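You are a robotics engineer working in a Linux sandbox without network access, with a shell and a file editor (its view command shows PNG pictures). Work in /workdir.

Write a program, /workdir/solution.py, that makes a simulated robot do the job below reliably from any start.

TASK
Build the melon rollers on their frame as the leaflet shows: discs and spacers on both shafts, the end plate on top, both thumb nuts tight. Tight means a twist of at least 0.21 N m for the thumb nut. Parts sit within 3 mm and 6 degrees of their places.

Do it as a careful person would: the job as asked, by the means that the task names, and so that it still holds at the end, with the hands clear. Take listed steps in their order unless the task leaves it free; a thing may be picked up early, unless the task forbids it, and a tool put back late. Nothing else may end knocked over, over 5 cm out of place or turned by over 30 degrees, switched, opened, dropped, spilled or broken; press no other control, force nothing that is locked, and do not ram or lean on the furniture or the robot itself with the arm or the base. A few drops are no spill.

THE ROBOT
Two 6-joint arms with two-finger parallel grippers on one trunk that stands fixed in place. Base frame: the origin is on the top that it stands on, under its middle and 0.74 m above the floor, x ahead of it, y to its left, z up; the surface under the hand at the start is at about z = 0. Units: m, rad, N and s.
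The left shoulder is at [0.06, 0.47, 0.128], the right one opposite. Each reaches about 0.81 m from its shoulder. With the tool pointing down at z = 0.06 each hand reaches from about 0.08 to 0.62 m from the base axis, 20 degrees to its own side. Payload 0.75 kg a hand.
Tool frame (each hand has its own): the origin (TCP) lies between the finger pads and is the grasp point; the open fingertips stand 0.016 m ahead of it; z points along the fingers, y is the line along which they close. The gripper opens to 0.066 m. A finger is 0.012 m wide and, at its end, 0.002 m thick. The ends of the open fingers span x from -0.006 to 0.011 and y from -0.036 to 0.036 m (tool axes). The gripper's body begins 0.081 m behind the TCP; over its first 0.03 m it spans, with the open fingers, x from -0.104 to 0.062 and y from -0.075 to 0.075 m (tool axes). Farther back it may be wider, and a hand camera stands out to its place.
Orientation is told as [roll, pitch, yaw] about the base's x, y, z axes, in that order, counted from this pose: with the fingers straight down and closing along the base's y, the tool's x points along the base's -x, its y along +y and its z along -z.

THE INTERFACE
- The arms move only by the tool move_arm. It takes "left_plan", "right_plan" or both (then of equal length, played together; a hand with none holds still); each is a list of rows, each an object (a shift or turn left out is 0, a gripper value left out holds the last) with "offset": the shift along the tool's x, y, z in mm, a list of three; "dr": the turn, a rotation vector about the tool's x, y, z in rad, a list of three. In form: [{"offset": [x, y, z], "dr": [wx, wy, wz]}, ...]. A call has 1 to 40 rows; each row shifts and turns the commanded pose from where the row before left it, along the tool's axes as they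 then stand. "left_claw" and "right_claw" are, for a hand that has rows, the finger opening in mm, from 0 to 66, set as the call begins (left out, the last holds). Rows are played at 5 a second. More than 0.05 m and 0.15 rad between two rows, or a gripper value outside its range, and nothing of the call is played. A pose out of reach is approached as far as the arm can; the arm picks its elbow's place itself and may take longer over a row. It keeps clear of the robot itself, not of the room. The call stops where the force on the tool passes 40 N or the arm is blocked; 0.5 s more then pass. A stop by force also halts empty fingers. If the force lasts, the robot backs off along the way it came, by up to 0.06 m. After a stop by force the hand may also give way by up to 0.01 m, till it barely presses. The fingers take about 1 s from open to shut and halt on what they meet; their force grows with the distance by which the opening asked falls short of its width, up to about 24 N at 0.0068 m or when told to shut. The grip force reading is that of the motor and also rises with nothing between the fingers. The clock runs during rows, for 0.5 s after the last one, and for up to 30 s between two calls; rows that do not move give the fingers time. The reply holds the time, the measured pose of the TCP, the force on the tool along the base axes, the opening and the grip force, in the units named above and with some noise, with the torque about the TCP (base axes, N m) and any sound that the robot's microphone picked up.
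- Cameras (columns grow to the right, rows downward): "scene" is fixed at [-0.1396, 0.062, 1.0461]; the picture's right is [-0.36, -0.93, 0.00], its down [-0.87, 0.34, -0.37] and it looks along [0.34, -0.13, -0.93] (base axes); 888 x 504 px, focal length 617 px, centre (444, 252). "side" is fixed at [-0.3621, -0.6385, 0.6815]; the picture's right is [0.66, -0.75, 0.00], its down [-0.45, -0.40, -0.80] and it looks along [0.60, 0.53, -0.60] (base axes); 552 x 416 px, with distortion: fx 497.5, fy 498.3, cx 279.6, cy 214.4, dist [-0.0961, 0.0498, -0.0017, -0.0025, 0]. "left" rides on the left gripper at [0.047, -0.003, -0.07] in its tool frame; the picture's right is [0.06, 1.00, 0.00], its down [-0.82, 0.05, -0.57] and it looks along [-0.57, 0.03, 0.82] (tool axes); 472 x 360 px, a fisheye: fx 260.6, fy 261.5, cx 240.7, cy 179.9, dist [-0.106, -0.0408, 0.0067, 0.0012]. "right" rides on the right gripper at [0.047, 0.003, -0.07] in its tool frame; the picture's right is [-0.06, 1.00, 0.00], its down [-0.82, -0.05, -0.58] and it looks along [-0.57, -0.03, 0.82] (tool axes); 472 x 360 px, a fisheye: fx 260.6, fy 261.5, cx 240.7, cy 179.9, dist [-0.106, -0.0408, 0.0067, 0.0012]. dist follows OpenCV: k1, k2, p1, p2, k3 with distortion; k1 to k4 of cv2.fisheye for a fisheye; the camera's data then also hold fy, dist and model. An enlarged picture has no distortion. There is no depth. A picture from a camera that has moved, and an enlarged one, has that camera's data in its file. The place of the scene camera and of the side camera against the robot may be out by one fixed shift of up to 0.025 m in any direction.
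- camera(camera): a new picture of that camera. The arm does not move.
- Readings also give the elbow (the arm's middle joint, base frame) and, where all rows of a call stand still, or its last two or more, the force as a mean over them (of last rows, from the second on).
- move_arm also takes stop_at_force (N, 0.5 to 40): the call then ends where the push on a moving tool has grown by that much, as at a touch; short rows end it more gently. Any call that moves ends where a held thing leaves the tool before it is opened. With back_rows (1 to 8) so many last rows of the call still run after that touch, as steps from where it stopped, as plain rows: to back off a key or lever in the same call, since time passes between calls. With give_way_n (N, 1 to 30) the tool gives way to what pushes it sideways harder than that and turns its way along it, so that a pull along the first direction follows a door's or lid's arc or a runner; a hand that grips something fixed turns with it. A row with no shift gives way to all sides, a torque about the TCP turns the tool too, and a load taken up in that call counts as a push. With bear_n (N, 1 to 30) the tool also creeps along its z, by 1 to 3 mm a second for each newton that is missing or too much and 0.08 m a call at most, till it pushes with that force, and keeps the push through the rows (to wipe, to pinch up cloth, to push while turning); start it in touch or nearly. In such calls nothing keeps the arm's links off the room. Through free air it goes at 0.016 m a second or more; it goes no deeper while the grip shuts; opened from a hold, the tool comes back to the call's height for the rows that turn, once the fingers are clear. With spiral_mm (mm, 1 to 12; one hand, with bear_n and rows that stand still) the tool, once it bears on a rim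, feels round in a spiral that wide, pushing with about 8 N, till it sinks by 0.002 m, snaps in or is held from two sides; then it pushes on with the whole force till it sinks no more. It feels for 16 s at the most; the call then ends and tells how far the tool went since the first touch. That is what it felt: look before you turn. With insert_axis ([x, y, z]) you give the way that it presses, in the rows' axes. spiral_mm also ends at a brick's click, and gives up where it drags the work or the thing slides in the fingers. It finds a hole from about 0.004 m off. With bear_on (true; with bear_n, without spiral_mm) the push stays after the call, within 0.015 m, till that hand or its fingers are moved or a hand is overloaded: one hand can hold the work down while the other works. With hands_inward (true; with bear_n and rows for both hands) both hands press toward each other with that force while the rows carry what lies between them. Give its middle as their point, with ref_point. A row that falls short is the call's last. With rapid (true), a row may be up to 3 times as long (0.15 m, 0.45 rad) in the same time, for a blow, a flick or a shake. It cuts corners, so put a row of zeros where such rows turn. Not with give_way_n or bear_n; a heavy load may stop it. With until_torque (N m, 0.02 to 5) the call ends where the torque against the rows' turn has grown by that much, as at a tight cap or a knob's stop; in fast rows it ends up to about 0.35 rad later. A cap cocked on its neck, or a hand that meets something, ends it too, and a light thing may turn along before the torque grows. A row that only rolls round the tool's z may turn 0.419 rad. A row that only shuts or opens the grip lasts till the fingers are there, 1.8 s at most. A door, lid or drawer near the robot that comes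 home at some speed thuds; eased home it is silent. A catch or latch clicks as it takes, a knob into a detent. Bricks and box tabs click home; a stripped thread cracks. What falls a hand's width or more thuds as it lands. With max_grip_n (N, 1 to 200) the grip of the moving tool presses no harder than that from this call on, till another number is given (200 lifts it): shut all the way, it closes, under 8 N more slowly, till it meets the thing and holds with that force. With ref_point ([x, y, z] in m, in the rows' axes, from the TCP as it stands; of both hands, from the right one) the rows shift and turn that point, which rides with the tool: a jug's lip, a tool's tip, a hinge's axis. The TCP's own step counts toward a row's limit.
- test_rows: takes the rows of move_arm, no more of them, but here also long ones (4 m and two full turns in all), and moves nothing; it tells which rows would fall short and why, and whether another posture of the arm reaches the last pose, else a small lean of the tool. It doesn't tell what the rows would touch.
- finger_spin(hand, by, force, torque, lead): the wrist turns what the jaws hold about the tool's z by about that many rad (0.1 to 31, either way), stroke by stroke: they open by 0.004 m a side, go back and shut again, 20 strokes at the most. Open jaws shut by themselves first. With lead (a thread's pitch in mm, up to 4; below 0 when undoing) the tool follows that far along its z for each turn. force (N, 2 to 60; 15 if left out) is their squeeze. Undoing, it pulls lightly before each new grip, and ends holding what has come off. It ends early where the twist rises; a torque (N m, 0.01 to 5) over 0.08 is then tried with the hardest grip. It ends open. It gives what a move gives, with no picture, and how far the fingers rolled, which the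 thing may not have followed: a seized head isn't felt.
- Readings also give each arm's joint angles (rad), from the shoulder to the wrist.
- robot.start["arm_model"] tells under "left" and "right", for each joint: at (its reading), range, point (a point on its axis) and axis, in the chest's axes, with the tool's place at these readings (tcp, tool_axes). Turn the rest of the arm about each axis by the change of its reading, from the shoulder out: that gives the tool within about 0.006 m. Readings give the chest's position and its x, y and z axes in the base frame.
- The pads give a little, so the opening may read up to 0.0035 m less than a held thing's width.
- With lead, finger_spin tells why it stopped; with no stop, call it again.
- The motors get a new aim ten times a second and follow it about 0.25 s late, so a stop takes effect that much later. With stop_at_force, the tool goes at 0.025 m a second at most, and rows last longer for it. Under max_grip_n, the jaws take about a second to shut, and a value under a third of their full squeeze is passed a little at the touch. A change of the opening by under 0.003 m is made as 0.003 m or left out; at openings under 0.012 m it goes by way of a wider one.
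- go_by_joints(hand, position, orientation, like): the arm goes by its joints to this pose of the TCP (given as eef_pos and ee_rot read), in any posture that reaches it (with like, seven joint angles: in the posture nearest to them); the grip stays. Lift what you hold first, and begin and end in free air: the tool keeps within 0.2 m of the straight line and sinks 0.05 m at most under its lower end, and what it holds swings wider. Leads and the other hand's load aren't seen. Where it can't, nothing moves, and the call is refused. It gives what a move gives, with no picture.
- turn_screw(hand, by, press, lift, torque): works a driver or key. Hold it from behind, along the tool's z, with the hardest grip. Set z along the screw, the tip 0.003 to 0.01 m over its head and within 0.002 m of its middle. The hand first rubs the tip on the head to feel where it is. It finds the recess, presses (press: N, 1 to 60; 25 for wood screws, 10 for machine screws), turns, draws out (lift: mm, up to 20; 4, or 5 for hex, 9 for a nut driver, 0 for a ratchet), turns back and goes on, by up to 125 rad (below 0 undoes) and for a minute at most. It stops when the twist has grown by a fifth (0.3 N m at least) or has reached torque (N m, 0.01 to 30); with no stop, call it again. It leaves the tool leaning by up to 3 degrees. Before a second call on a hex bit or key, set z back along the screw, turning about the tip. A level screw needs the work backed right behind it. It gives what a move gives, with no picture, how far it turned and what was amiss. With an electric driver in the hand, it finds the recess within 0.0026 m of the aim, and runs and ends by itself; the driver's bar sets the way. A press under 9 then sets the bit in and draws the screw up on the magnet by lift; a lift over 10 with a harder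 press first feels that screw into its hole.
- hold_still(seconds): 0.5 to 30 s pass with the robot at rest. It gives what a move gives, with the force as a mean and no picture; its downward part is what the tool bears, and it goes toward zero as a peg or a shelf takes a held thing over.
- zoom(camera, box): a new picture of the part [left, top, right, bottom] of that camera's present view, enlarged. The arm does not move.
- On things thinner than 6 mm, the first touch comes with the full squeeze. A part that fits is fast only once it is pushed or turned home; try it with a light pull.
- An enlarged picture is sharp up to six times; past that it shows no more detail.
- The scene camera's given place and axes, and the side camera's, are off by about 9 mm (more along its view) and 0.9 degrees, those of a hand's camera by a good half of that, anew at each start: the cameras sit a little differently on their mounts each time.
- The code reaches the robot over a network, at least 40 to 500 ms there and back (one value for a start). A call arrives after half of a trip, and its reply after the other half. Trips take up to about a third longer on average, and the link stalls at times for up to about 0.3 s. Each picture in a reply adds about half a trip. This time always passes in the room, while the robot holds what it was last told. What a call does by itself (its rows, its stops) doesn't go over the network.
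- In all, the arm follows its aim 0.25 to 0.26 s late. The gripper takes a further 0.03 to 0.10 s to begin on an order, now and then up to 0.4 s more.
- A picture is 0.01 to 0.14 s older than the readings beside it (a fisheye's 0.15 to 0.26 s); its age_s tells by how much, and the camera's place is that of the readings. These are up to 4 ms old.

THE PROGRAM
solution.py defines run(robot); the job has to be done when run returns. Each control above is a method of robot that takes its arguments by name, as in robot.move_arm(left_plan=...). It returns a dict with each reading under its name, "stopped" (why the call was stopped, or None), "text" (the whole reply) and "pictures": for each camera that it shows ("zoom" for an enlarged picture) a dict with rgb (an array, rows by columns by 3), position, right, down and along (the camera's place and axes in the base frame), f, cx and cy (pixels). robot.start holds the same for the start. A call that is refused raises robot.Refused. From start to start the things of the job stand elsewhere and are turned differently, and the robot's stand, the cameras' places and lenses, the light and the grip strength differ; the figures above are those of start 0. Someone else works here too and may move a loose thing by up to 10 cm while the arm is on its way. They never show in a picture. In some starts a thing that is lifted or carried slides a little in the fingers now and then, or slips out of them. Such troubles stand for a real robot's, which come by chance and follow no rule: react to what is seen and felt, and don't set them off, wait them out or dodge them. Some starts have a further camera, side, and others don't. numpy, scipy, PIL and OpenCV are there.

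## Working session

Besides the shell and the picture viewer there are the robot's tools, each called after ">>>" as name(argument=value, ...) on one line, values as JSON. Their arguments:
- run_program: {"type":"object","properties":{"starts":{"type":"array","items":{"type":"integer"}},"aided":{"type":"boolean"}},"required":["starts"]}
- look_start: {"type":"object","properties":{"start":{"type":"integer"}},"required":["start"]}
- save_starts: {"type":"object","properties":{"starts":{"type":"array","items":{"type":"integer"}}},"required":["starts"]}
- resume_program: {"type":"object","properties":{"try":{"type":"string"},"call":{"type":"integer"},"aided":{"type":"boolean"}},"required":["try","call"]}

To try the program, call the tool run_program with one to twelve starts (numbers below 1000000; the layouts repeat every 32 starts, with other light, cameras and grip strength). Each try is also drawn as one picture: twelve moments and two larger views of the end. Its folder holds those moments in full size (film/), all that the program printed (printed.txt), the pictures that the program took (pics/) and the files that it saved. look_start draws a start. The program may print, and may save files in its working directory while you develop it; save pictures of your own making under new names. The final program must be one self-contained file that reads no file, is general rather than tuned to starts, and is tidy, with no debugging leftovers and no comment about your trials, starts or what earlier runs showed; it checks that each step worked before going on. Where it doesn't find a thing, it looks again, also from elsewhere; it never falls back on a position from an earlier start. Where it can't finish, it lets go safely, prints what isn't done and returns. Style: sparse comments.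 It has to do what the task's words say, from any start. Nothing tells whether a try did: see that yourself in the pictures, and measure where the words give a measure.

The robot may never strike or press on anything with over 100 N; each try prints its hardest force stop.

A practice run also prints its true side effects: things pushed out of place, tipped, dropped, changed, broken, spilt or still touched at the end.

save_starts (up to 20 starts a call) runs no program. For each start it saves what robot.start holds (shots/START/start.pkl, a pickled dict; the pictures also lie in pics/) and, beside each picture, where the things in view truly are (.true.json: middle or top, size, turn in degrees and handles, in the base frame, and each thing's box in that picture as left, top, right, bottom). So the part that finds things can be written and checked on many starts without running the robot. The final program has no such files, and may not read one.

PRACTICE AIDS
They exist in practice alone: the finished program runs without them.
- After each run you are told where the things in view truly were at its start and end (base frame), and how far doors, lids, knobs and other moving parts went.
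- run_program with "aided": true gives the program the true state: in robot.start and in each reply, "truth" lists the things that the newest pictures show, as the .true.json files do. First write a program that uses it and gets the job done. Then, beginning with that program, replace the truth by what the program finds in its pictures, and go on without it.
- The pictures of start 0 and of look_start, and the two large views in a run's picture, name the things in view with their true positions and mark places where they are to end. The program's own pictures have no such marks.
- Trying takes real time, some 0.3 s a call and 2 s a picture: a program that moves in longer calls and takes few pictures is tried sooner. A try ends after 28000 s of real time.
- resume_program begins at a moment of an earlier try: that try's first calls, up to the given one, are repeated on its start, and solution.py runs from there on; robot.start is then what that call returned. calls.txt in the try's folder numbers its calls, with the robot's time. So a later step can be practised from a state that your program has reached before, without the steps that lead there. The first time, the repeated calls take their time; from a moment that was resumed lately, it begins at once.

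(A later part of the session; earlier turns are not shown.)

```bash
cd /workdir; awk '/STEP 15/{f=1} f' runs/026_start33/log.txt | grep -E " (turn|SETBACK) " | awk '{printf "%s:%s/%s/%s%s ", $1,$3,$4,$(NF-4>0?0:0)*0,""}' >/dev/null; python - <<'E'
import re
for s in (27,33,34,35,37):
    out=[]
    for l in open(f'/workdir/runs/026_start{s}/log.txt'):
        w=l.split()
        if w[1]=='turn':
            m=re.search(r'\] (\S+) (\S+) \[',l); out.append(f"{float(w[2]):.2f}@{w[3]}:{m.group(2)}{'!' if w[-1]=='True' else ''}")
        if w[1] in('STEP','SETBACK') and out: out.append('\n  '+w[1])
    print(s,' '.join(out))
E
```

```text
27 5.59@8.0:0.03 5.59@6.9:0.05 5.59@5.8:0.05 5.59@4.7:0.02 5.58@3.6:0.01 5.59@2.5:0.01 3.06@1.4:-0.23! 0.29@0.8:0.14 0.28@0.8:0.18 0.29@0.8:0.1 0.07@0.8:-0.38! 0.27@0.4:0.42 0.28@0.4:0.31 0.26@0.4:0.58 
  STEP 5.58@8.8:0.08 5.58@7.7:0.08 5.58@6.6:0.02 5.59@5.5:0.06 5.58@4.4:0.06 5.59@3.3:0.05 3.13@2.1:-0.22! 0.28@1.5:0.19 0.28@1.5:0.28 0.26@1.5:0.48 0.21@1.5:-0.38! 0.26@1.1:0.47 0.27@1.1:0.51 0.26@1.1:0.39
33 5.59@6.4:0.06 5.59@5.3:0.04 5.58@4.2:0.0 5.59@3.1:0.09 5.59@2.0:0.02 5.60@0.9:-0.04 3.08@-0.3:-0.21! 0.28@-0.9:0.3 0.28@-0.9:0.27 0.28@-0.9:0.32 0.05@-0.9:-0.12! 0.29@-1.3:0.12 0.28@-1.3:0.21 0.28@-1.3:0.2 0.04@-1.3:-0.16! 0.29@-1.7:0.15 0.28@-1.7:0.23 0.28@-1.7:0.22 0.05@-1.7:-0.11! 0.28@-2.1:0.15 0.28@-2.1:0.24 0.28@-2.1:0.18 0.05@-2.1:-0.15! 0.28@-2.5:0.09 0.28@-2.5:0.18 0.28@-2.5:0.18 0.07@-2.5:-0.36! 0.28@-2.9:0.03 0.28@-2.9:0.19 0.28@-2.9:0.24 0.08@-2.9:-0.25! 0.29@-3.3:0.13 0.28@-3.3:0.28 0.28@-3.3:0.2 0.04@-3.3:-0.13! 0.29@-3.7:0.17 0.28@-3.7:0.17 0.28@-3.7:0.19 0.05@-3.7:-0.1! 0.28@-4.1:0.2 0.28@-4.1:0.23 0.28@-4.1:0.2 0.05@-4.1:-0.14! 0.29@-4.5:0.13 0.28@-4.5:0.21 0.28@-4.5:0.21 0.05@-4.5:-0.19! 0.29@-4.9:0.11 0.28@-4.9:0.13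 0.29@-4.9:0.12 0.07@-4.9:-0.32! 0.29@-5.2:0.11 0.28@-5.2:0.2 0.29@-5.2:0.13 0.05@-5.2:-0.16! 0.29@-5.6:0.09 0.28@-5.6:0.24 0.28@-5.6:0.12 0.05@-5.6:-0.13! 0.29@-6.0:0.12 0.28@-6.0:0.14 0.28@-6.0:0.19 0.06@-6.0:-0.14! 0.29@-6.4:0.12 0.29@-6.4:0.12 0.28@-6.4:0.17 0.06@-6.4:-0.16! 0.29@-6.8:0.04 0.29@-6.8:0.06 0.28@-6.8:0.1 0.06@-6.8:-0.18! 0.29@-7.2:0.09 0.28@-7.2:0.11 0.28@-7.2:0.12 0.07@-7.2:-0.32! 0.29@-7.6:0.1 0.29@-7.6:0.1 0.29@-7.6:0.12 0.05@-7.6:-0.11! 0.29@-8.0:0.08 0.28@-8.0:0.24 0.29@-8.0:0.06 
  SETBACK 0.04@-0.9:-0.13! 0.29@-1.3:0.14 0.28@-1.3:0.17 0.28@-1.3:0.12 0.05@-1.3:-0.11! 0.29@-1.7:0.16 0.28@-1.7:0.17 0.28@-1.7:0.15 0.04@-1.7:-0.17! 0.28@-2.1:0.06 0.29@-2.1:0.16 0.28@-2.1:0.14 0.05@-2.1:-0.14! 0.29@-2.5:0.13 0.29@-2.5:0.14 0.29@-2.5:0.07 0.04@-2.5:-0.19! 0.28@-2.9:0.09 0.29@-2.9:0.11 0.29@-2.9:0.16 0.06@-2.9:-0.15! 0.28@-3.3:0.1 0.29@-3.3:0.1 0.29@-3.3:0.1 0.06@-3.3:-0.16! 0.29@-3.7:0.08 0.28@-3.7:0.1 0.29@-3.7:0.06 0.05@-3.7:-0.13! 0.27@-4.1:0.4 0.27@-4.1:0.41 0.28@-4.1:0.37 
  STEP 5.59@6.2:0.02 5.58@5.1:0.05 5.58@4.0:-0.01 5.59@2.9:0.03 5.58@1.7:0.08 5.59@0.6:0.07 3.10@-0.5:-0.29! 0.28@-1.1:0.24 0.28@-1.1:0.2 0.28@-1.1:0.22 0.07@-1.1:-0.31! 0.29@-1.5:0.15 0.29@-1.5:0.22 0.27@-1.5:0.24 0.12@-1.5:-0.18! 0.28@-1.9:0.17 0.29@-1.9:0.17 0.28@-1.9:0.25 0.14@-1.9:-0.14! 0.28@-2.3:0.19 0.28@-2.3:0.14 0.28@-2.3:0.19 0.16@-2.3:-0.21! 0.29@-2.7:0.14 0.29@-2.7:0.04 0.29@-2.7:0.19 0.15@-2.7:-0.23! 0.28@-3.1:0.25 0.28@-3.1:0.28 0.28@-3.1:0.27 0.17@-3.1:-0.11! 0.28@-3.5:0.22 0.28@-3.5:0.27 0.28@-3.5:0.3 0.18@-3.5:-0.14! 0.28@-3.9:0.2 0.28@-3.9:0.25 0.29@-3.9:0.21 0.20@-3.9:-0.18! 0.28@-4.3:0.19 0.29@-4.3:0.18 0.28@-4.3:0.2 0.21@-4.3:-0.2! 0.28@-4.7:0.21 0.28@-4.7:0.21 0.28@-4.7:0.23 0.21@-4.7:-0.16! 0.27@-5.1:0.28 0.28@-5.1:0.17 0.28@-5.1:0.2 0.22@-5.1:-0.19! 0.27@-5.5:0.39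 0.27@-5.5:0.36 0.28@-5.5:0.26
34 5.59@7.7:0.03 5.59@6.6:0.03 5.58@5.5:0.09 5.59@4.4:0.06 5.59@3.2:0.02 5.59@2.1:0.05 3.07@1.0:-0.27! 0.28@0.4:0.18 0.28@0.4:0.23 0.27@0.4:0.28 0.10@0.4:-0.39! 0.26@0.0:0.54 0.26@0.0:0.56 0.26@0.0:0.57 
  STEP 5.59@7.7:0.0 5.58@6.5:0.02 5.59@5.4:0.09 5.59@4.3:0.04 5.59@3.2:0.03 5.59@2.1:0.06 2.95@1.0:-0.27! 0.27@0.4:0.35 0.26@0.4:0.61 0.26@0.4:0.64
35 5.59@7.0:0.04 5.59@5.9:0.05 5.58@4.8:0.03 5.59@3.7:0.06 5.58@2.6:0.05 5.59@1.5:-0.01 3.04@0.4:-0.3! 0.26@-0.2:0.42 0.26@-0.2:0.44 0.27@-0.2:0.37 
  STEP 5.59@7.5:0.03 5.60@6.4:0.06 5.58@5.3:0.05 5.59@4.2:0.06 5.58@3.1:0.04 5.58@1.9:0.05 2.97@0.8:-0.19! 0.28@0.2:0.27 0.27@0.2:0.42 0.27@0.2:0.4
37 5.59@8.3:0.01 5.59@7.2:0.01 5.59@6.0:0.04 5.59@4.9:-0.02 5.59@3.8:0.03 5.59@2.7:0.08 3.07@1.6:-0.19! 0.26@1.0:0.5 0.26@1.0:0.52 0.26@1.0:0.5 
  STEP 5.58@6.7:0.04 5.58@5.6:0.01 5.58@4.5:0.03 5.59@3.4:0.06 5.59@2.3:0.06 5.59@1.2:0.04 3.10@0.1:-0.32! 0.28@-0.5:0.14 0.28@-0.5:0.19 0.29@-0.5:0.16 0.05@-0.5:-0.36! 0.28@-0.9:0.29 0.28@-0.9:0.32 0.27@-0.9:0.5
```

```bash
cd /workdir; ls; ls dev dev/tmp runs | head -120; wc -l dev/*.py
```

```text
dev
dev_v1
pics
runs
shots
solution.py
start0
tmp
dev:
an.py
ba.py
ba2.py
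dbg.py
e1.py
e10.py
e2.py
e3.py
e4.py
e5.py
e6.py
e7.py
e8.py
e9.py
env.py
fr.py
fr2.py
geo.py
kin.py
lib0.py
mk.sh
p_arm.py
p_cal.py
p_job.py
p_plan.py
p_see.py
pz.py
sc.py
sh.py
vis0.py

runs:
002_start1
004_start0
005_start0
006_start0
006_start2
006_start6
007_start0
008_start0
009_start0
010_start0
011_start0
012_start0
013_start0
014_start0
015_start19
015_start22
015_start27
015_start4
015_start5
015_start8
016_start13
016_start19
016_start22
016_start27
016_start8
017_start0
018_start0
019_start0
019_start13
019_start27
019_start8
020_start8
021_start8
022_start1
022_start2
023_start1
023_start2
024_start1
025_start27
025_start33
025_start34
025_start35
025_start37
025_start8
026_start27
026_start33
026_start34
026_start35
026_start37
026_start8
    19 dev/an.py
    44 dev/ba.py
    44 dev/ba2.py
    41 dev/dbg.py
    22 dev/e1.py
    21 dev/e10.py
    18 dev/e2.py
    18 dev/e3.py
    34 dev/e4.py
    35 dev/e5.py
    36 dev/e6.py
    20 dev/e7.py
    26 dev/e8.py
    58 dev/e9.py
    30 dev/env.py
    33 dev/fr.py
    29 dev/fr2.py
    21 dev/geo.py
    40 dev/kin.py
    41 dev/lib0.py
   252 dev/p_arm.py
   171 dev/p_cal.py
   451 dev/p_job.py
   224 dev/p_plan.py
   139 dev/p_see.py
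     5 dev/pz.py
    21 dev/sc.py
     5 dev/sh.py
    51 dev/vis0.py
  1949 totalls: cannot access 'dev/tmp': No such file or directory
```

```bash
cd /workdir; cat dev/p_arm.py; cat dev/dbg.py; cat dev/mk.sh
```

```text
from collections import namedtuple
from itertools import combinations

import cv2
import numpy as np
from scipy import ndimage as ndi
from scipy.optimize import least_squares
from scipy.spatial.transform import Rotation

MM = 1e-3
UP = np.array([0., 0, 1])
DOWN = np.diag([-1., 1, -1])
UPPER, BEND, FORE, HAND = .306, .1957, .3, .1997
LIMITS = np.array([[-2.9, 2.9], [-1.7, 1.15], [.5, 2.95], [-1.4, 1.4], [.4, 2.08], [-2.85, 2.85]])


class Setback(Exception):
    """A step went wrong; the job looks again and retries."""


class Barred(Setback):
    """The robot would not take the hand there."""


def rv(v):
    return Rotation.from_rotvec(v).as_matrix()


def logr(R):
    return Rotation.from_matrix(R).as_rotvec()


def rz(a):
    return rv(np.multiply.outer(a, UP))


def ry(a):
    return rv(np.multiply.outer(a, [0., 1, 0]))


def norm(v):
    return np.linalg.norm(v, axis=-1)


def unit(v):
    return v / (norm(v)[..., None] + 1e-12)


def wrap(a, period=2 * np.pi):
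    return (a + period / 2) % period - period / 2


def heading(v):
    return np.arctan2(v[..., 1], v[..., 0])


def tr(R):
    return np.swapaxes(R, -1, -2)


def camera_pose(data):
    u, _, v = np.linalg.svd(np.array([data['right'], data['down'], data['along']]).T)
    return np.array(data['position'], float), u @ v


def fk(shoulder, q):
    a, b, e, r, p, w = np.moveaxis(q, -1, 0)
    R = rz(a) @ ry(b + e) @ rz(r) @ ry(p) @ rz(w)
    h = UPPER * np.sin(b + BEND) + FORE * np.sin(b + e)
    v = UPPER * np.cos(b + BEND) + FORE * np.cos(b + e)
    return shoulder + np.stack([h * np.cos(a), h * np.sin(a), v], -1) + HAND * R[..., 2], R


def ik(shoulder, p, R):
    d = p - HAND * R[..., 2] - shoulder
    a = np.arctan2(d[..., 1], d[..., 0])
    bend = np.arccos(np.clip((norm(d) ** 2 - UPPER ** 2 - FORE ** 2) / (2 * UPPER * FORE), -1, 1))
    b = np.arctan2(norm(d[..., :2]), d[..., 2]) - np.arctan2(FORE * np.sin(bend), UPPER + FORE * np.cos(bend))
    W = tr(rz(a) @ ry(b + bend)) @ R
    return np.stack([a, b - BEND, bend + BEND, np.arctan2(W[..., 1, 2], W[..., 0, 2]),
                     np.arccos(np.clip(W[..., 2, 2], -1, 1)), np.arctan2(W[..., 2, 1], -W[..., 2, 0])], -1)


def gravity(q):
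    """Rough gravity torques (N m) on shoulder and elbow."""
    elbow = 3.7 * np.sin(q[..., 1] + q[..., 2]) + .5 * np.sin(q[..., 1] + q[..., 2] + q[..., 4])
    return elbow + 6 * np.sin(q[..., 1] + BEND), elbow


class Arm:
    """One arm. Poses are true ones: the readings corrected by the joint offsets found from pictures."""

    def __init__(self, robot, name):
        self.robot, self.name = robot, name
        start = robot.start
        self.shoulder = np.array(start['chest position']) + start['arm_model'][name]['point'][1]
        self.offsets = np.zeros(6)
        self.lens = start['pictures'][name]
        self.held, self.lean, self.adrift, self.creeping = None, 0., False, False
        self.read(start)
        (p, R), (t, C) = self.pose, camera_pose(start['pictures'][name])
        self.mount = self.told_mount = (t - p) @ R, R.T @ C
        self.lag = np.zeros((6, 2))
        self.lag_cov = np.tile(np.diag([.005, .003]) ** 2, (6, 1, 1))
        self.cmd = fk(self.shoulder, self.q + self.lead(self.q, 0))

    def read(self, reply):
        self.reply = reply
        R = Rotation.from_euler('xyz', reply[self.name + '_ee_rot']).as_matrix() @ DOWN
        self.q = ik(self.shoulder, np.array(reply[self.name + '_eef_pos']), R)
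        self.width = reply[self.name + '_gripper_width']
        self.force = np.array(reply[self.name + '_contact_force'])  # DEV

    @property
    def pose(self):
        return fk(self.shoulder, self.q + self.offsets)

    def joints_behind(self, picture):
        t, C = picture.told
        R = C @ self.told_mount[1].T
        return ik(self.shoulder, t - R @ self.told_mount[0], R)

    def camera(self, q):
        p, R = fk(self.shoulder, q + self.offsets)
        return p + R @ self.mount[0], R @ self.mount[1]

    def box(self, points):
        """The part of the hand's fisheye picture that shows the points."""
        (t, C), lens = self.camera(self.q), self.lens
        x = unit((points - t) @ C)
        angle = np.arccos(x[:, 2:])
        bent = angle * np.polyval(np.r_[lens['dist'][::-1], 1], angle ** 2)
        uv = unit(x[:, :2]) * bent * [lens['f'], lens['fy']] + [lens['cx'], lens['cy']]
        size = np.array(lens['rgb'].shape[1::-1])
        low = np.clip(uv.min(0), 0, size - 60)
        return np.r_[low, np.clip(uv.max(0), low + 60, size)].round().astype(int).tolist()

    def joints(self, p, R):
        return ik(self.shoulder, np.asarray(p, float), R) - self.offsets

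    def lead(self, q, way):
        """How far the command must lead the joints to overcome sag and friction."""
        shoulder, elbow = gravity(q)
        sag, friction = np.zeros(q.shape), np.zeros(q.shape) + [.003, .007, .007, .002, .004, .004]
        sag[..., 1], sag[..., 2] = -.0028 * shoulder, -.001 * elbow
        friction[..., 1] += .0016 * abs(shoulder)
        return sag + self.lag[:, 0] + way * np.maximum(friction + self.lag[:, 1], 0)

    def learn(self, goal, way, travel):
        for j in range(6):
            P = self.lag_cov[j]
            P += np.diag([.001 ** 2 + (.004 * min(travel, 1)) ** 2, .0004 ** 2 + (.001 * min(travel, 1)) ** 2])
            if abs(way[j]) > .5:
                H = np.array([1, way[j]])
                gain = P @ H / (H @ P @ H + .0012 ** 2)
                self.lag[j] += gain * np.clip(goal[j] - self.q[j], -.02, .02)
                P -= np.outer(gain, H @ P)
        self.lag[:, 1] = np.clip(self.lag[:, 1], -.005, .008)

    def send(self, rows, end, claw=None, **options):
        """Plays rows that leave the command at the given pose. Returns why the call stopped, if it did."""
        if claw is not None:
            options[self.name + '_claw'] = float(np.clip(claw / MM, 0, 66))
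        self.read(self.robot.move_arm(**{self.name + '_plan': rows}, **options))
        stopped = self.reply['stopped']
        note('sound', self.reply['time'], self.reply['sound']) if self.reply.get('sound') else 0  # DEV
        self.cmd, self.creeping = fk(self.shoulder, self.q) if stopped else end, True
        if any('out of reach' in key for key in self.reply):
            self.adrift = True
            raise Barred('the hand fell short')
        if stopped and not ('until_torque' in options and 'torque grew' in stopped):
            self.adrift = 'now the measured' not in stopped
            raise Setback(stopped)
        return stopped

    def settle(self):
        if self.creeping:
            self.read(self.robot.hold_still(seconds=.5))
            self.creeping = False

    def rebase(self):
        """Makes the commanded pose known again after a stop."""
        p, R = fk(self.shoulder, self.q)
        angles = Rotation.from_matrix(R @ DOWN).as_euler('xyz')
        self.adrift = False
        self.read(self.robot.go_by_joints(hand=self.name, position=p.tolist(), orientation=angles.tolist(),
                                          like=list(self.reply[self.name + '_joint angles'])))
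        self.cmd = p, R

    def rows(self, poses):
        rows, (p0, R0) = [], self.cmd
        for p, R in poses:
            n = int(max(norm(p - p0) / .0495, norm(logr(R0.T @ R)) / .148)) + 1
            turn, shift = logr(R0.T @ R) / n, (p - p0) / n
            for _ in range(n):
                row = {'offset': (R0.T @ shift / MM).tolist(), 'dr': turn.tolist()}
                p0, R0 = p0 + shift, R0 @ rv(turn)
                rows.append((row, (p0, R0)))
        return rows

    def follow(self, path, claw=None, free=True):
        """Leads the joints along the path, with the friction fed forward."""
        path = np.array(path)
        steps = np.diff(np.vstack([self.q, path]), axis=0)
        ways = np.clip(steps * len(path) ** .5 / .0015, -1, 1)
        aims = list(path + self.lead(path, ways))
        rows = self.rows([fk(self.shoulder, q) for q in aims + [aims[-1], path[-1] + self.lead(path[-1], 0)]])
        for i in range(0, len(rows), 40):
            self.send([row for row, _ in rows[i:i + 40]], rows[i:i + 40][-1][1], claw)
        if free and abs(path[-1] - self.q).max() > .08:
            self.adrift = True
            raise Setback('the hand did not arrive')
        if free:
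            self.learn(path[-1], ways[-1], abs(steps).sum(0).max())

    def sweep(self, q, claw=None):
        """Moves all joints evenly, which carries the tool in an arc above the straight line."""
        change, distance = q - self.q, norm(fk(self.shoulder, q + self.offsets)[0] - self.pose[0])
        n = int(max(abs(change[[0, 3, 5]]).max() / .13 + 2 * abs(change[0]), distance / .04)) + 2
        self.follow(self.q + np.r_[.4, np.arange(1, n), n - .4, n][:, None] / n * change, claw)

    def line(self, p, R, step=.04):
        """Joint path that takes the TCP straight to the pose."""
        p0, R0 = self.pose
        turn = logr(R0.T @ R)
        n = int(max(norm(p - p0) / step, norm(turn) / .13)) + 1
        s = np.arange(1, n + 1)[:, None] / n
        if n > 3:
            s = np.r_[[[.4 / n]], s[:-1], [[1 - .4 / n]], [[1]]]
        return self.joints(p0 + s * (p - p0), R0 @ rv(s * turn))

    def go(self, p, R, step=.04, within=None, free=True):
        self.follow(self.line(p, R, step), free=free)
        for _ in range(4 if within else 0):
            if norm((self.pose[0] - p) * [1, 1, .4]) < within:
                break
            self.follow([self.joints(p, R)], free=free)

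    def check(self, p, R):
        rows = [row for row, _ in self.rows([fk(self.shoulder, q) for q in self.line(p, R)])]
        if self.name + ' hand would fall short' in self.robot.test_rows(**{self.name + '_plan': rows}):
            raise Barred('the hand would fall short')

    def grip(self, width):
        self.send([{'offset': [0, 0, 0]}] * 2, self.cmd, width)

    def roll(self, angle, step=.4, lead=0., **options):
        """Turns the last joint alone; the tool advances by the lead in each full turn."""
        n, (p, R) = int(abs(angle) / step) + 1, self.cmd
        advance = lead * angle / (2 * np.pi)
        return self.send([{'offset': [0, 0, advance / n / MM], 'dr': [0, 0, angle / n]}] * n,
                         (p + advance * R[:, 2], R @ rz(angle)), **options)


import pickle, os, io, sys
np.set_printoptions(linewidth=200, suppress=True, precision=1)
LOGF = open('log.txt', 'w')
BRIEF = []
RESUME = None
CALLS = [0]
class Proxy:
    def __init__(self, robot):
        self._r = robot
        self.start = robot.start
        if RESUME:
            self.state = pickle.load(open(RESUME, 'rb')); self.start = self.state['start']; CALLS[0] = self.state['call']
        self.Refused = robot.Refused
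    def __getattr__(self, name):
        f = getattr(self._r, name)
        def g(**k):
            CALLS[0] += 1
            return f(**k)
        return g
def note(*a):
    print(CALLS[0], *a, file=LOGF, flush=True)
    if a[0] in ('SETBACK', 'sound', 'noticed'): BRIEF.append(' '.join(map(str, a))[:80])
def save(job):
    if job.scene is None: return
    note('STEP', len(STEPS) - len(job.todo), job.todo[0], max(a.reply['time'] for a in job.arms))
    start = dict(job.robot.start); start['pictures'] = {n: dict(p, rgb=np.zeros(p['rgb'].shape[:2] + (0,))) for n, p in start['pictures'].items()}
    state = dict(start=start, call=CALLS[0], todo=job.todo, scene=job.scene, colours=job.colours,
                 arms=[{k: v for k, v in a.__dict__.items() if k not in ('robot', 'lens', 'reply')} for a in job.arms],
                 table=dict({k: v for k, v in job.table.__dict__.items() if k != 'robot'}, arms=None, refused=[], jig=tuple(job.table.jig), parts=[tuple(p) for p in job.table.parts]))
    try: pickle.dump(state, open('state%02d.pkl' % (len(STEPS) - len(job.todo)), 'wb'))
    except Exception as e: note('SETBACK pickle', e)
def restore(job):
    if not RESUME: return
    s = job.robot.state
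    job.todo, job.scene, job.colours = s['todo'], s['scene'], s['colours']
    for a, d in zip(job.arms, s['arms']): a.__dict__.update(d)
    job.table.__dict__.update(s['table'], arms=job.arms, parts=[Part(*p) for p in s['table']['parts']])
def finish(job):
    print('time', max(a.reply['time'] for a in job.arms), 'left', len(job.todo), '|'.join(BRIEF)[-700:])
cd /workdir/dev; cat p_arm.py p_see.py p_cal.py p_plan.py p_job.py dbg.py > ../solution.py
if [ -n "$1" ]; then echo "RESUME = '$(ls -d /workdir/runs/$1*)/state$2.pkl'" >> ../solution.py; python -c "import pickle,glob;print('call',pickle.load(open(glob.glob('/workdir/runs/$1*/state$2.pkl')[0],'rb'))['call'])"; fi
if [ -n "$3" ]; then echo "$3" >> ../solution.py; fi
python -c "compile(open('/workdir/solution.py').read(),'s','exec')"
```

```bash
cd /workdir; cat dev/p_job.py
```

```text
LAYERS = ['large disc', 'medium disc', 'small disc', 'spacer', 'small disc', 'medium disc', 'large disc']
STEPS = [(kind, side) for kind in LAYERS for side in (0, 1)] + [('end plate', 0), ('thumb nut', 0), ('thumb nut', 1)]
# Survey poses: waist (deg), radius, height, wrist roll (deg), lean (deg).
TOUR = [(0, .24, .24, -90, 0), (85, .27, .21, -140, 0), (52, .47, .21, -110, 0), (40, .30, .21, -60, -20),
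        (50, .22, .11, -30, 0), (15, .32, .21, 0, 0), (85, .30, .24, 0, -15), (112, .30, .22, 10, 15),
        (75, .22, .11, 50, 0), (50, .46, .21, 20, 0), (60, .30, .21, 100, 15), (55, .44, .24, 140, 0)]
WIDE = [90, 0, 390, 230]
PITCH, TIGHT = 1.25 * MM, .21
NUT_TOP = PLATE_TOP + SHAPES['thumb nut'].height


class Caught(Setback):
    """The held part rests on an edge."""


class Stuck(Exception):
    """The job cannot go on."""


class Job:
    def __init__(self, robot):
        self.robot = robot
        self.arms = [Arm(robot, 'left'), Arm(robot, 'right')]
        self.table = Table(self.arms)
        self.scene, self.colours = None, {}
        self.scene_size = np.array(robot.start['pictures']['scene']['rgb'].shape[1::-1])
        self.todo, self.offered, self.goal = list(STEPS), False, None

    # Moving about

    def rise(self, arm):
        p, R = arm.pose
        if p[2] < TRAVEL - .006:
            arm.go(at_height(p, TRAVEL), R, step=.03)

    def drive(self, arm, p, R, claw=None):
        self.rise(arm)
        for q in self.table.route(arm, arm.joints(p, R)):
            arm.sweep(q, claw)

    def park(self, arm):
        rest = at_height(arm.shoulder + [.22, 0, 0], .25)
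        if norm(arm.pose[0] - rest) > .03:
            self.drive(arm, rest, DOWN, .066)

    def travel(self, arm, p, R, claw=None):
        for other in self.arms:
            if other is not arm:
                self.park(other)
        self.goal = arm, p, R
        self.drive(arm, p, R, claw)

    # Looking

    def zoom(self, arm, box=WIDE, state='loose'):
        arm.settle()
        picture = Picture(self.robot.zoom(camera=arm.name, box=box)['pictures']['zoom'], arm.name, state)
        creep = fk(arm.shoulder, arm.joints_behind(picture))[0] - fk(arm.shoulder, arm.q)[0]; note('creep', creep * 1e3) if norm(creep) > .0006 else 0  # DEV
        arm.q = arm.joints_behind(picture)
        picture.t, picture.R = arm.camera(arm.q)
        return picture

    def overview(self):
        for arm in self.arms:
            self.park(arm)
        pictures = []
        for corner in np.array([[0, 0], [0, .45], [.45, 0], [.45, .45]]):
            box = (np.r_[corner, corner + .55] * np.tile(self.scene_size, 2)).astype(int).tolist()
            pictures.append(Picture(self.robot.zoom(camera='scene', box=box)['pictures']['zoom'], 'scene'))
            pictures[-1].t, pictures[-1].R = self.scene or pictures[-1].told
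        return pictures

    def tour(self, arm):
        pictures, inward = [], -np.sign(arm.shoulder[1])
        for waist, radius, height, roll, lean in TOUR:
            waist, roll, lean = np.radians([inward * waist, inward * roll, lean])
            p = at_height(arm.shoulder + radius * rz(waist)[:, 0], height)
            arm.sweep(arm.joints(p, rz(waist - roll) @ ry(-lean) @ DOWN), .066)
            pictures.append(self.zoom(arm))
        self.park(arm)
        return pictures

    def survey(self):
        """Looks at the whole table from many sides, and maps it anew."""
        views = {'scene': self.overview(), **{arm.name: self.tour(arm) for arm in self.arms}}
        pictures = sum(views.values(), [])
        if self.scene is None:
            self.colours = {name: table_colour(views[name]) for name in views}
            self.scene = calibrate(self.arms, views, self.colours)
        if self.table.centre is None:
            frame = find_frame(pictures, [self.colours[picture.camera] for picture in pictures])
            if frame is None:
                raise Setback('the frame was not found')
            self.table.set_frame(*frame)
        self.table.parts = []
        self.notice(pictures, 1)
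        note('map', sorted((p.kind[:3], (p.p[:2] * 1e3).round().astype(int).tolist(), round(float(p.score), 1)) for p in self.table.parts))  # DEV

    def notice(self, pictures, least=.55):
        """Adds to the map what the pictures show in places that it holds to be empty."""
        table = self.table
        seen = [part for picture in pictures for part in find_parts(picture, self.colours[picture.camera])]
        groups = [sorted((seen[i] for i in group), key=lambda part: -part.score) for group in cluster(seen, .012)]
        merged = [group[0]._replace(p=at_height(np.median([part.p for part in group], 0), SHAPES[group[0].kind].height),
                                    score=sum(part.score for part in group)) for group in groups]
        count = len(table.parts)
        for part in sorted(merged, key=lambda part: -part.score):
            taken = [footprint(other) for other in table.parts] + [table.jig]
            if part.score > least and gap_to(at_height(part.p, 0)[None], taken) > .005:
                table.parts.append(part)
                note('noticed', part.kind, part.p * 1e3, part.score) if len(pictures) < 9 else 0  # DEV
        return len(table.parts) > count

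    def find_stub(self, arm, side):
        stub = self.table.stubs[side]
        kind, foot = ('stub in plate', PLATE_TOP) if self.table.plate_on else ('stub', SHOULDER_TOP)
        for reach in (7 * MM, 20 * MM):
            view = np.vstack([ring(reach + .007, 8, at_height(stub, z))[0] for z in (STUB_TOP, foot)])
            picture = self.zoom(arm, arm.box(view))
            p, _, score = locate(picture, kind, stub, np.eye(3), reach, [2 * MM, 2 * MM, MM, .003, .003, .003])
            note('stub', side, (p - stub) * 1e3, round(score, 2))  # DEV
            if score > .4:
                self.table.stubs[side] = at_height(p, STUB_TOP)
                return self.table.stubs[side]
        raise Setback('the shaft was not found')

    def measure_span(self, arm):
        """Finds both stubs from the pose in which the plate will be set on."""
        table = self.table
        way = table.approaches(arm, 'end plate', 0)[0]
        self.travel(arm, way.p, way.R, .066)
        stubs = [self.find_stub(arm, side) for side in (0, 1)]
        near = int((stubs[1] - stubs[0]) @ way.R[:, 0] > 0)
        table.stubs[1 - near] = stubs[near] + 2 * SPAN * unit(stubs[1 - near] - stubs[near])

    def in_hand(self, arm):
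        """Pose of the held part's top in the tool's axes."""
        shape, plate = SHAPES[arm.held], arm.held == 'end plate'
        p, R = arm.pose
        top = (shape.height - GRIP_HEIGHT) * UP
        picture = self.zoom(arm, WIDE if plate else arm.box(p + ring(shape.radius + .008, 8, top)[0] @ DOWN @ R.T), 'held')
        picture.t, picture.R = DOWN @ arm.mount[0], DOWN @ arm.mount[1]
        slack = [2 * MM, MM, 2 * MM, .01, .05 if plate or 'disc' in arm.held else .02, .02]
        top, axes, score = locate(picture, arm.held, top, np.eye(3), 6 * MM, slack)
        top, axes, score = picture.fit(arm.held, top, axes, slack, MM)
        note('held', arm.held, top * 1e3, np.degrees(logr(axes)), round(score, 2))  # DEV
        if score < .42 or axes[2, 2] < np.cos(.12):
            raise Setback('the part has slid in the fingers')
        return DOWN @ top, DOWN @ axes

    def look_at(self, way, kind, side):
        """The middle of the part's top, if it is seen to be on its shaft."""
        table, arm, shape = self.table, way.arm, SHAPES[kind]
        top = at_height(way.p, table.stacks[side] + shape.height)
        if kind == 'end plate':
            self.travel(arm, way.p + .02 * UP, way.R, .066)
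            picture, top = self.zoom(arm), at_height(top, PLATE_TOP)
        elif kind == 'thumb nut':
            self.travel(arm, way.p + .008 * UP, way.R, .044)
            top = at_height(top, NUT_TOP + .004)
            picture = self.zoom(arm, arm.box(ring(.028, 8, top)[0]))
        else:
            self.travel(arm, way.p - .7 * LOOK_BACK * way.R[:, 0], way.R)
            picture = self.zoom(arm, arm.box(ring(shape.radius + .008, 8, top)[0]), 'stacked')
        slack = [2 * MM, 2 * MM, 4 * MM, .02, .02, .02]
        p, axes, score = max((locate(picture, kind, top + z * UP, rz(table.yaw), 4 * MM, slack)
                              for z in (-4 * MM, 0, 4 * MM)), key=lambda fit: fit[2])
        kinds = kinds_by_colour(picture, p, self.colours[arm.name]) + ['end plate']
        note('seated', kind, side, (p - top) * 1e3, np.degrees(logr(rz(-table.yaw) @ axes)), round(score, 2), kinds[:-1])  # DEV
        return p if score > .4 and norm(p - top) < 8 * MM and kind in kinds else None

    def inspect(self, kind, side):
        """Looks for the part on its shaft, from up to three sides. Returns the arm that saw it and its top."""
        ways = [way for arm in self.arms for way in self.table.approaches(arm, kind, side)]
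        for _ in range(3):
            if ways:
                way = min(ways, key=lambda way: way.cost + abs(way.arm.joints(way.p, way.R) - way.arm.q).sum())
                top = self.look_at(way, kind, side)
                if top is not None:
                    return way.arm, top
                ways = [other for other in ways if np.linalg.norm(other.R - way.R) > 1.8]
        return None

    # Handling

    def pick(self, part, grasp):
        table, arm, R, shape = self.table, grasp.arm, grasp.R, SHAPES[part.kind]
        note('pick', arm.reply['time'], part.kind, arm.name, part.p * 1e3, 'lean', round(np.degrees(grasp.lean)), 'cost', round(grasp.cost, 1))  # DEV
        self.travel(arm, at_height(grasp.p, TRAVEL), R, opening(part.kind))
        if self.notice([self.zoom(arm)]):
            raise Setback('something has moved')
        arm.check(grasp.p, R)
        arm.go(grasp.p + .03 * UP, R)
        picture = self.zoom(arm)
        top, axes, score = locate(picture, part.kind, part.p, rz(part.yaw), 8 * MM, ON_TABLE)
        note('close', (top - part.p) * 1e3, round(score, 2))  # DEV
        table.parts = [other for other in table.parts if other is not part]
        if score < .45:
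            self.rise(arm)
            self.notice([picture, self.zoom(arm)])
            raise Setback('the part is no longer there')
        seen = part._replace(p=picture.at_level(top, shape.height))
        if part.kind == 'end plate':
            seen = seen._replace(yaw=heading(axes[:, 0]))
        table.parts.append(seen)
        if norm(seen.p - part.p) > 6 * MM or abs(wrap(seen.yaw - part.yaw)) > .1:
            raise Setback('the part has shifted')
        R = rz(seen.yaw - part.yaw) @ R
        p = grasp_point(seen.p, R)
        arm.go(p + .02 * UP, R, within=MM)
        arm.go(p, R, step=.008, within=MM)
        note('at', (arm.pose[0] - p) * 1e3, arm.force)  # DEV
        arm.grip(0)
        note('grip', arm.width, arm.reply[arm.name + '_grasp_force'])  # DEV
        if not self.fits(arm, part.kind):
            raise Setback('the fingers missed the part')
        table.parts.pop()
        arm.held, arm.lean = part.kind, grasp.lean
        self.rise(arm)

    def fits(self, arm, kind):
        return -.0075 < arm.width - 2 * SHAPES[kind].radius < .002

    def release(self, arm, width):
        arm.held = None
        arm.grip(width)
        self.rise(arm)

    def set_down(self, arm, takers):
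        part = Part(arm.held, SHAPES[arm.held].height * UP, 0, 1)
        _, put, spot = self.table.spot_for(part, arm, arm.lean, takers)
        if put is None:
            raise Stuck('there is no free place for the ' + arm.held)
        note('put', spot.p * 1e3)  # DEV
        self.travel(arm, at_height(put.p, TRAVEL), put.R)
        if self.notice([self.zoom(arm)]):
            raise Setback('something has moved')
        arm.check(put.p, put.R)
        arm.go(put.p + .015 * UP, put.R)
        arm.go(put.p, put.R, step=.005, free=False)
        self.table.parts.append(spot)
        self.release(arm, opening(part.kind))

    def free_hands(self):
        for arm in self.arms:
            if arm.adrift:
                arm.rebase()
            lost = arm.held and not self.fits(arm, arm.held)
            if arm.held and not lost:
                self.set_down(arm, self.table.takers(arm.held))
            elif lost or arm.pose[0][2] < TRAVEL - .01:
                self.release(arm, min(max(arm.width + .012, .04), .066))
            if lost:
                self.notice([self.zoom(arm)] + self.overview())

    def clear_frame(self):
        for _ in range(4):
            move = self.table.hemmed_in()
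            if move is None:
                return
            self.pick(*move)
            self.free_hands()

    def fetch(self, kind, side):
        """Returns the arm that holds the part upright, after moving the part into its reach if need be."""
        for _ in range(4):
            move = self.table.next_move(kind, side)
            if move is None:
                self.notice(self.overview())
                move = self.table.next_move(kind, side)
            if move is None:
                self.survey()
                move = self.table.next_move(kind, side)
            if move is None:
                raise Stuck(f'no {kind} was found within reach')
            part, grasp, direct = move
            if direct and kind == 'end plate':
                self.measure_span(grasp.arm)
            self.pick(part, grasp)
            if direct:
                return grasp.arm
            self.set_down(grasp.arm, self.table.takers(kind, [side]))
        raise Setback('the part did not come within reach')

    # Fitting

    def aim(self, arm, side):
        """Measures the shaft and the held part. Returns the tool's pose that sets the part's underside on the stub."""
        table, kind = self.table, arm.held
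        ways = table.approaches(arm, kind, side)
        if not ways:
            raise Setback('this arm cannot reach the shaft')
        # A nut starts with the wrist wound back, so that it can be turned at once.
        roll = {'thumb nut': -1.5, 'end plate': arm.joints(ways[0].p, ways[0].R)[5]}.get(kind, arm.q[5])
        way = min(ways, key=lambda way: way.cost + .15 * abs(arm.joints(way.p, way.R)[5] - roll))
        if kind == 'end plate':
            self.travel(arm, way.p, way.R)
            target, span = np.mean(table.stubs, 0), table.stubs[1] - table.stubs[0]
            wanted = rz(heading(way.R @ DOWN[0]) + wrap(heading(span) - heading(way.R @ DOWN[0]), np.pi))
        else:
            self.travel(arm, way.p - LOOK_BACK * way.R[:, 0], way.R)
            target, wanted = self.find_stub(arm, side), way.R @ DOWN
        top, axes = self.in_hand(arm)
        R = wanted @ axes.T
        return target + SHAPES[kind].height * UP - R @ top, R

    def lower(self, arm, edge, R, sink):
        """Lowers the held part past an edge. Where it catches, it is lifted and tried a little to the side."""
        caught = edge[2]
        for p in [edge, edge, *ring(1.3 * MM, 3, edge)[0], *(edge - ring(1.3 * MM, 3)[0]), edge]:
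            arm.go(at_height(p, caught + .006), R, step=.005, within=.5 * MM)
            arm.go(p - .010 * UP, R, step=.004, free=False)
            note('lower', (p - edge) * 1e3, (arm.pose[0] - edge) * 1e3, arm.force)  # DEV
            if arm.pose[0][2] < caught - .6 * sink:
                return p
            caught = max(caught, arm.pose[0][2])
        raise Caught('the part did not go on')

    def thread(self, arm, side, touch, R):
        kind = arm.held
        shoulder, seat = (touch[2] - STUB_TOP + z for z in (SHOULDER_TOP, self.table.stacks[side]))
        p = self.lower(arm, touch, R, .01)
        p = self.lower(arm, at_height(p, shoulder), R, .01)
        arm.held = None
        arm.go(at_height(p, max(LOWEST, seat + .002)), R, step=.008, free=False)
        note('down', (arm.pose[0] - at_height(p, max(LOWEST, seat + .002))) * 1e3, arm.force)  # DEV
        self.release(arm, opening(kind))

    def cap(self, arm, side, touch, R):
        p = self.lower(arm, touch, R, .01)
        arm.held = None
        arm.go(p + (SHOULDER_TOP - STUB_TOP - .002) * UP, R, step=.004, free=False)
        note('down', (arm.pose[0] - at_height(p, touch[2] - STUB_TOP + SHOULDER_TOP)) * 1e3, arm.force)  # DEV
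        self.release(arm, .066)

    def start_nut(self, arm, side, touch, R):
        self.lower(arm, touch, R, .0048)
        arm.held = None
        arm.roll(min(1.5, self.stroke_range(arm, touch)[1] - arm.q[5]), .3, PITCH)
        self.release(arm, .044)

    def offer(self, arm, side):
        fit = {'end plate': self.cap, 'thumb nut': self.start_nut}.get(arm.held, self.thread)
        for _ in range(2):
            touch, R = self.aim(arm, side)
            self.offered = True
            try:
                return fit(arm, side, touch, R)
            except Caught:
                self.offered = False
        raise Setback('the part did not go on')

    def stroke_range(self, arm, p):
        """The longest stretch of wrist angles in which the hand turns clear of the robot."""
        q = np.tile(arm.joints(p, DOWN), (57, 1))
        q[:, 5] = np.linspace(-2.8, 2.8, len(q))
        p, R = fk(arm.shoulder, q + arm.offsets)
        runs, _ = ndi.label(gap_to(p[:, None] + gripper(.044) @ tr(R), [POST]) > .015)
        return q[runs == np.bincount(runs[runs > 0]).argmax(), 5][[0, -1]]

    def tighten(self, arm, top):
        """Runs the nut down in long strokes until it bears, then twists it until the wrist reads it tight."""
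        low, high = self.stroke_range(arm, top)
        height, drag, firm = top[2], [.05], 0

        def turn(start, angle, step, **options):
            arm.grip(.044)
            arm.roll(start - arm.q[5])
            p = at_height(top, max(height, NUT_TOP) + .002)
            if norm((arm.pose[0] - p) * [1, 1, .4]) > .6 * MM:
                arm.go(p, rz(heading(arm.pose[1] @ DOWN[0])) @ DOWN, step=.01, within=.6 * MM)
            arm.grip(0)
            if not self.fits(arm, 'thumb nut'):
                raise Setback('the nut is not on its shaft')
            before = arm.q[5]
            stopped = arm.roll(angle, step, **options)
            note('turn', round(arm.q[5] - before, 3), round((height - NUT_TOP) * 1e3, 1), (arm.pose[0] - p) * 1e3, arm.width, arm.reply[arm.name + '_ft_torque'][2], arm.force, bool(stopped))  # DEV
            return stopped, arm.q[5] - before, arm.reply[arm.name + '_ft_torque'][2]

        while firm < 2:
            if height < NUT_TOP - .008:
                raise Setback('the nut does not draw tight')
            stopped, angle, twist = turn(low, high - low, .4 if height > NUT_TOP + .003 else .2,
                                         lead=PITCH, until_torque=.15)
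            height -= PITCH * max(angle, 2) / (2 * np.pi)
            if not stopped and twist < .15:
                drag.append(twist)
                continue
            firm = sum(turn((low + high) / 2, .3, .1)[2] - np.median(drag) > TIGHT + .05 for _ in range(3))
        self.release(arm, .044)

    def is_on(self, kind, side):
        """Checks the part that was offered; a nut is tightened as well."""
        seen = self.inspect(kind, side)
        if seen and kind == 'thumb nut':
            self.tighten(*seen)
            seen = self.inspect(kind, side)
            if not seen or seen[1][2] > NUT_TOP + .003:
                raise Setback('the nut is not down on the plate')
        return bool(seen)

    def add(self, kind, side):
        table, self.offered = self.table, False
        for _ in range(14):
            try:
                self.free_hands()
                if table.centre is None:
                    self.survey()
                if self.offered and self.is_on(kind, side):
                    table.plate_on |= kind == 'end plate'
                    table.stacks[side] += SHAPES[kind].height * (kind in LAYERS)
                    return
                self.offered = False
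                self.clear_frame()
                self.offer(self.fetch(kind, side), side)
            except (Setback, self.robot.Refused) as setback:
                note('SETBACK', max(a.reply['time'] for a in self.arms), str(setback)[:150])  # DEV
                if isinstance(setback, Barred) and self.goal:
                    table.refused.append(self.goal)
        raise Stuck(f'the {kind} would not go on')

    def build(self):
        while self.todo:
            save(self)  # DEV
            self.add(*self.todo[0])
            self.todo.pop(0)

    def withdraw(self):
        for _ in range(3):
            try:
                self.free_hands()
                for arm in self.arms:
                    self.park(arm)
                return
            except (Setback, Stuck, self.robot.Refused):
                continue


def run(robot):
    robot = Proxy(robot)  # DEV
    job = Job(robot)
    restore(job)  # DEV
    try:
        job.build()
    except Stuck as why:
        print(f'Stopped: {why}. Not done:', ', '.join(f'{kind} (shaft {side + 1})' for kind, side in job.todo))
    finally:
        job.withdraw()
    finish(job)  # DEV
```

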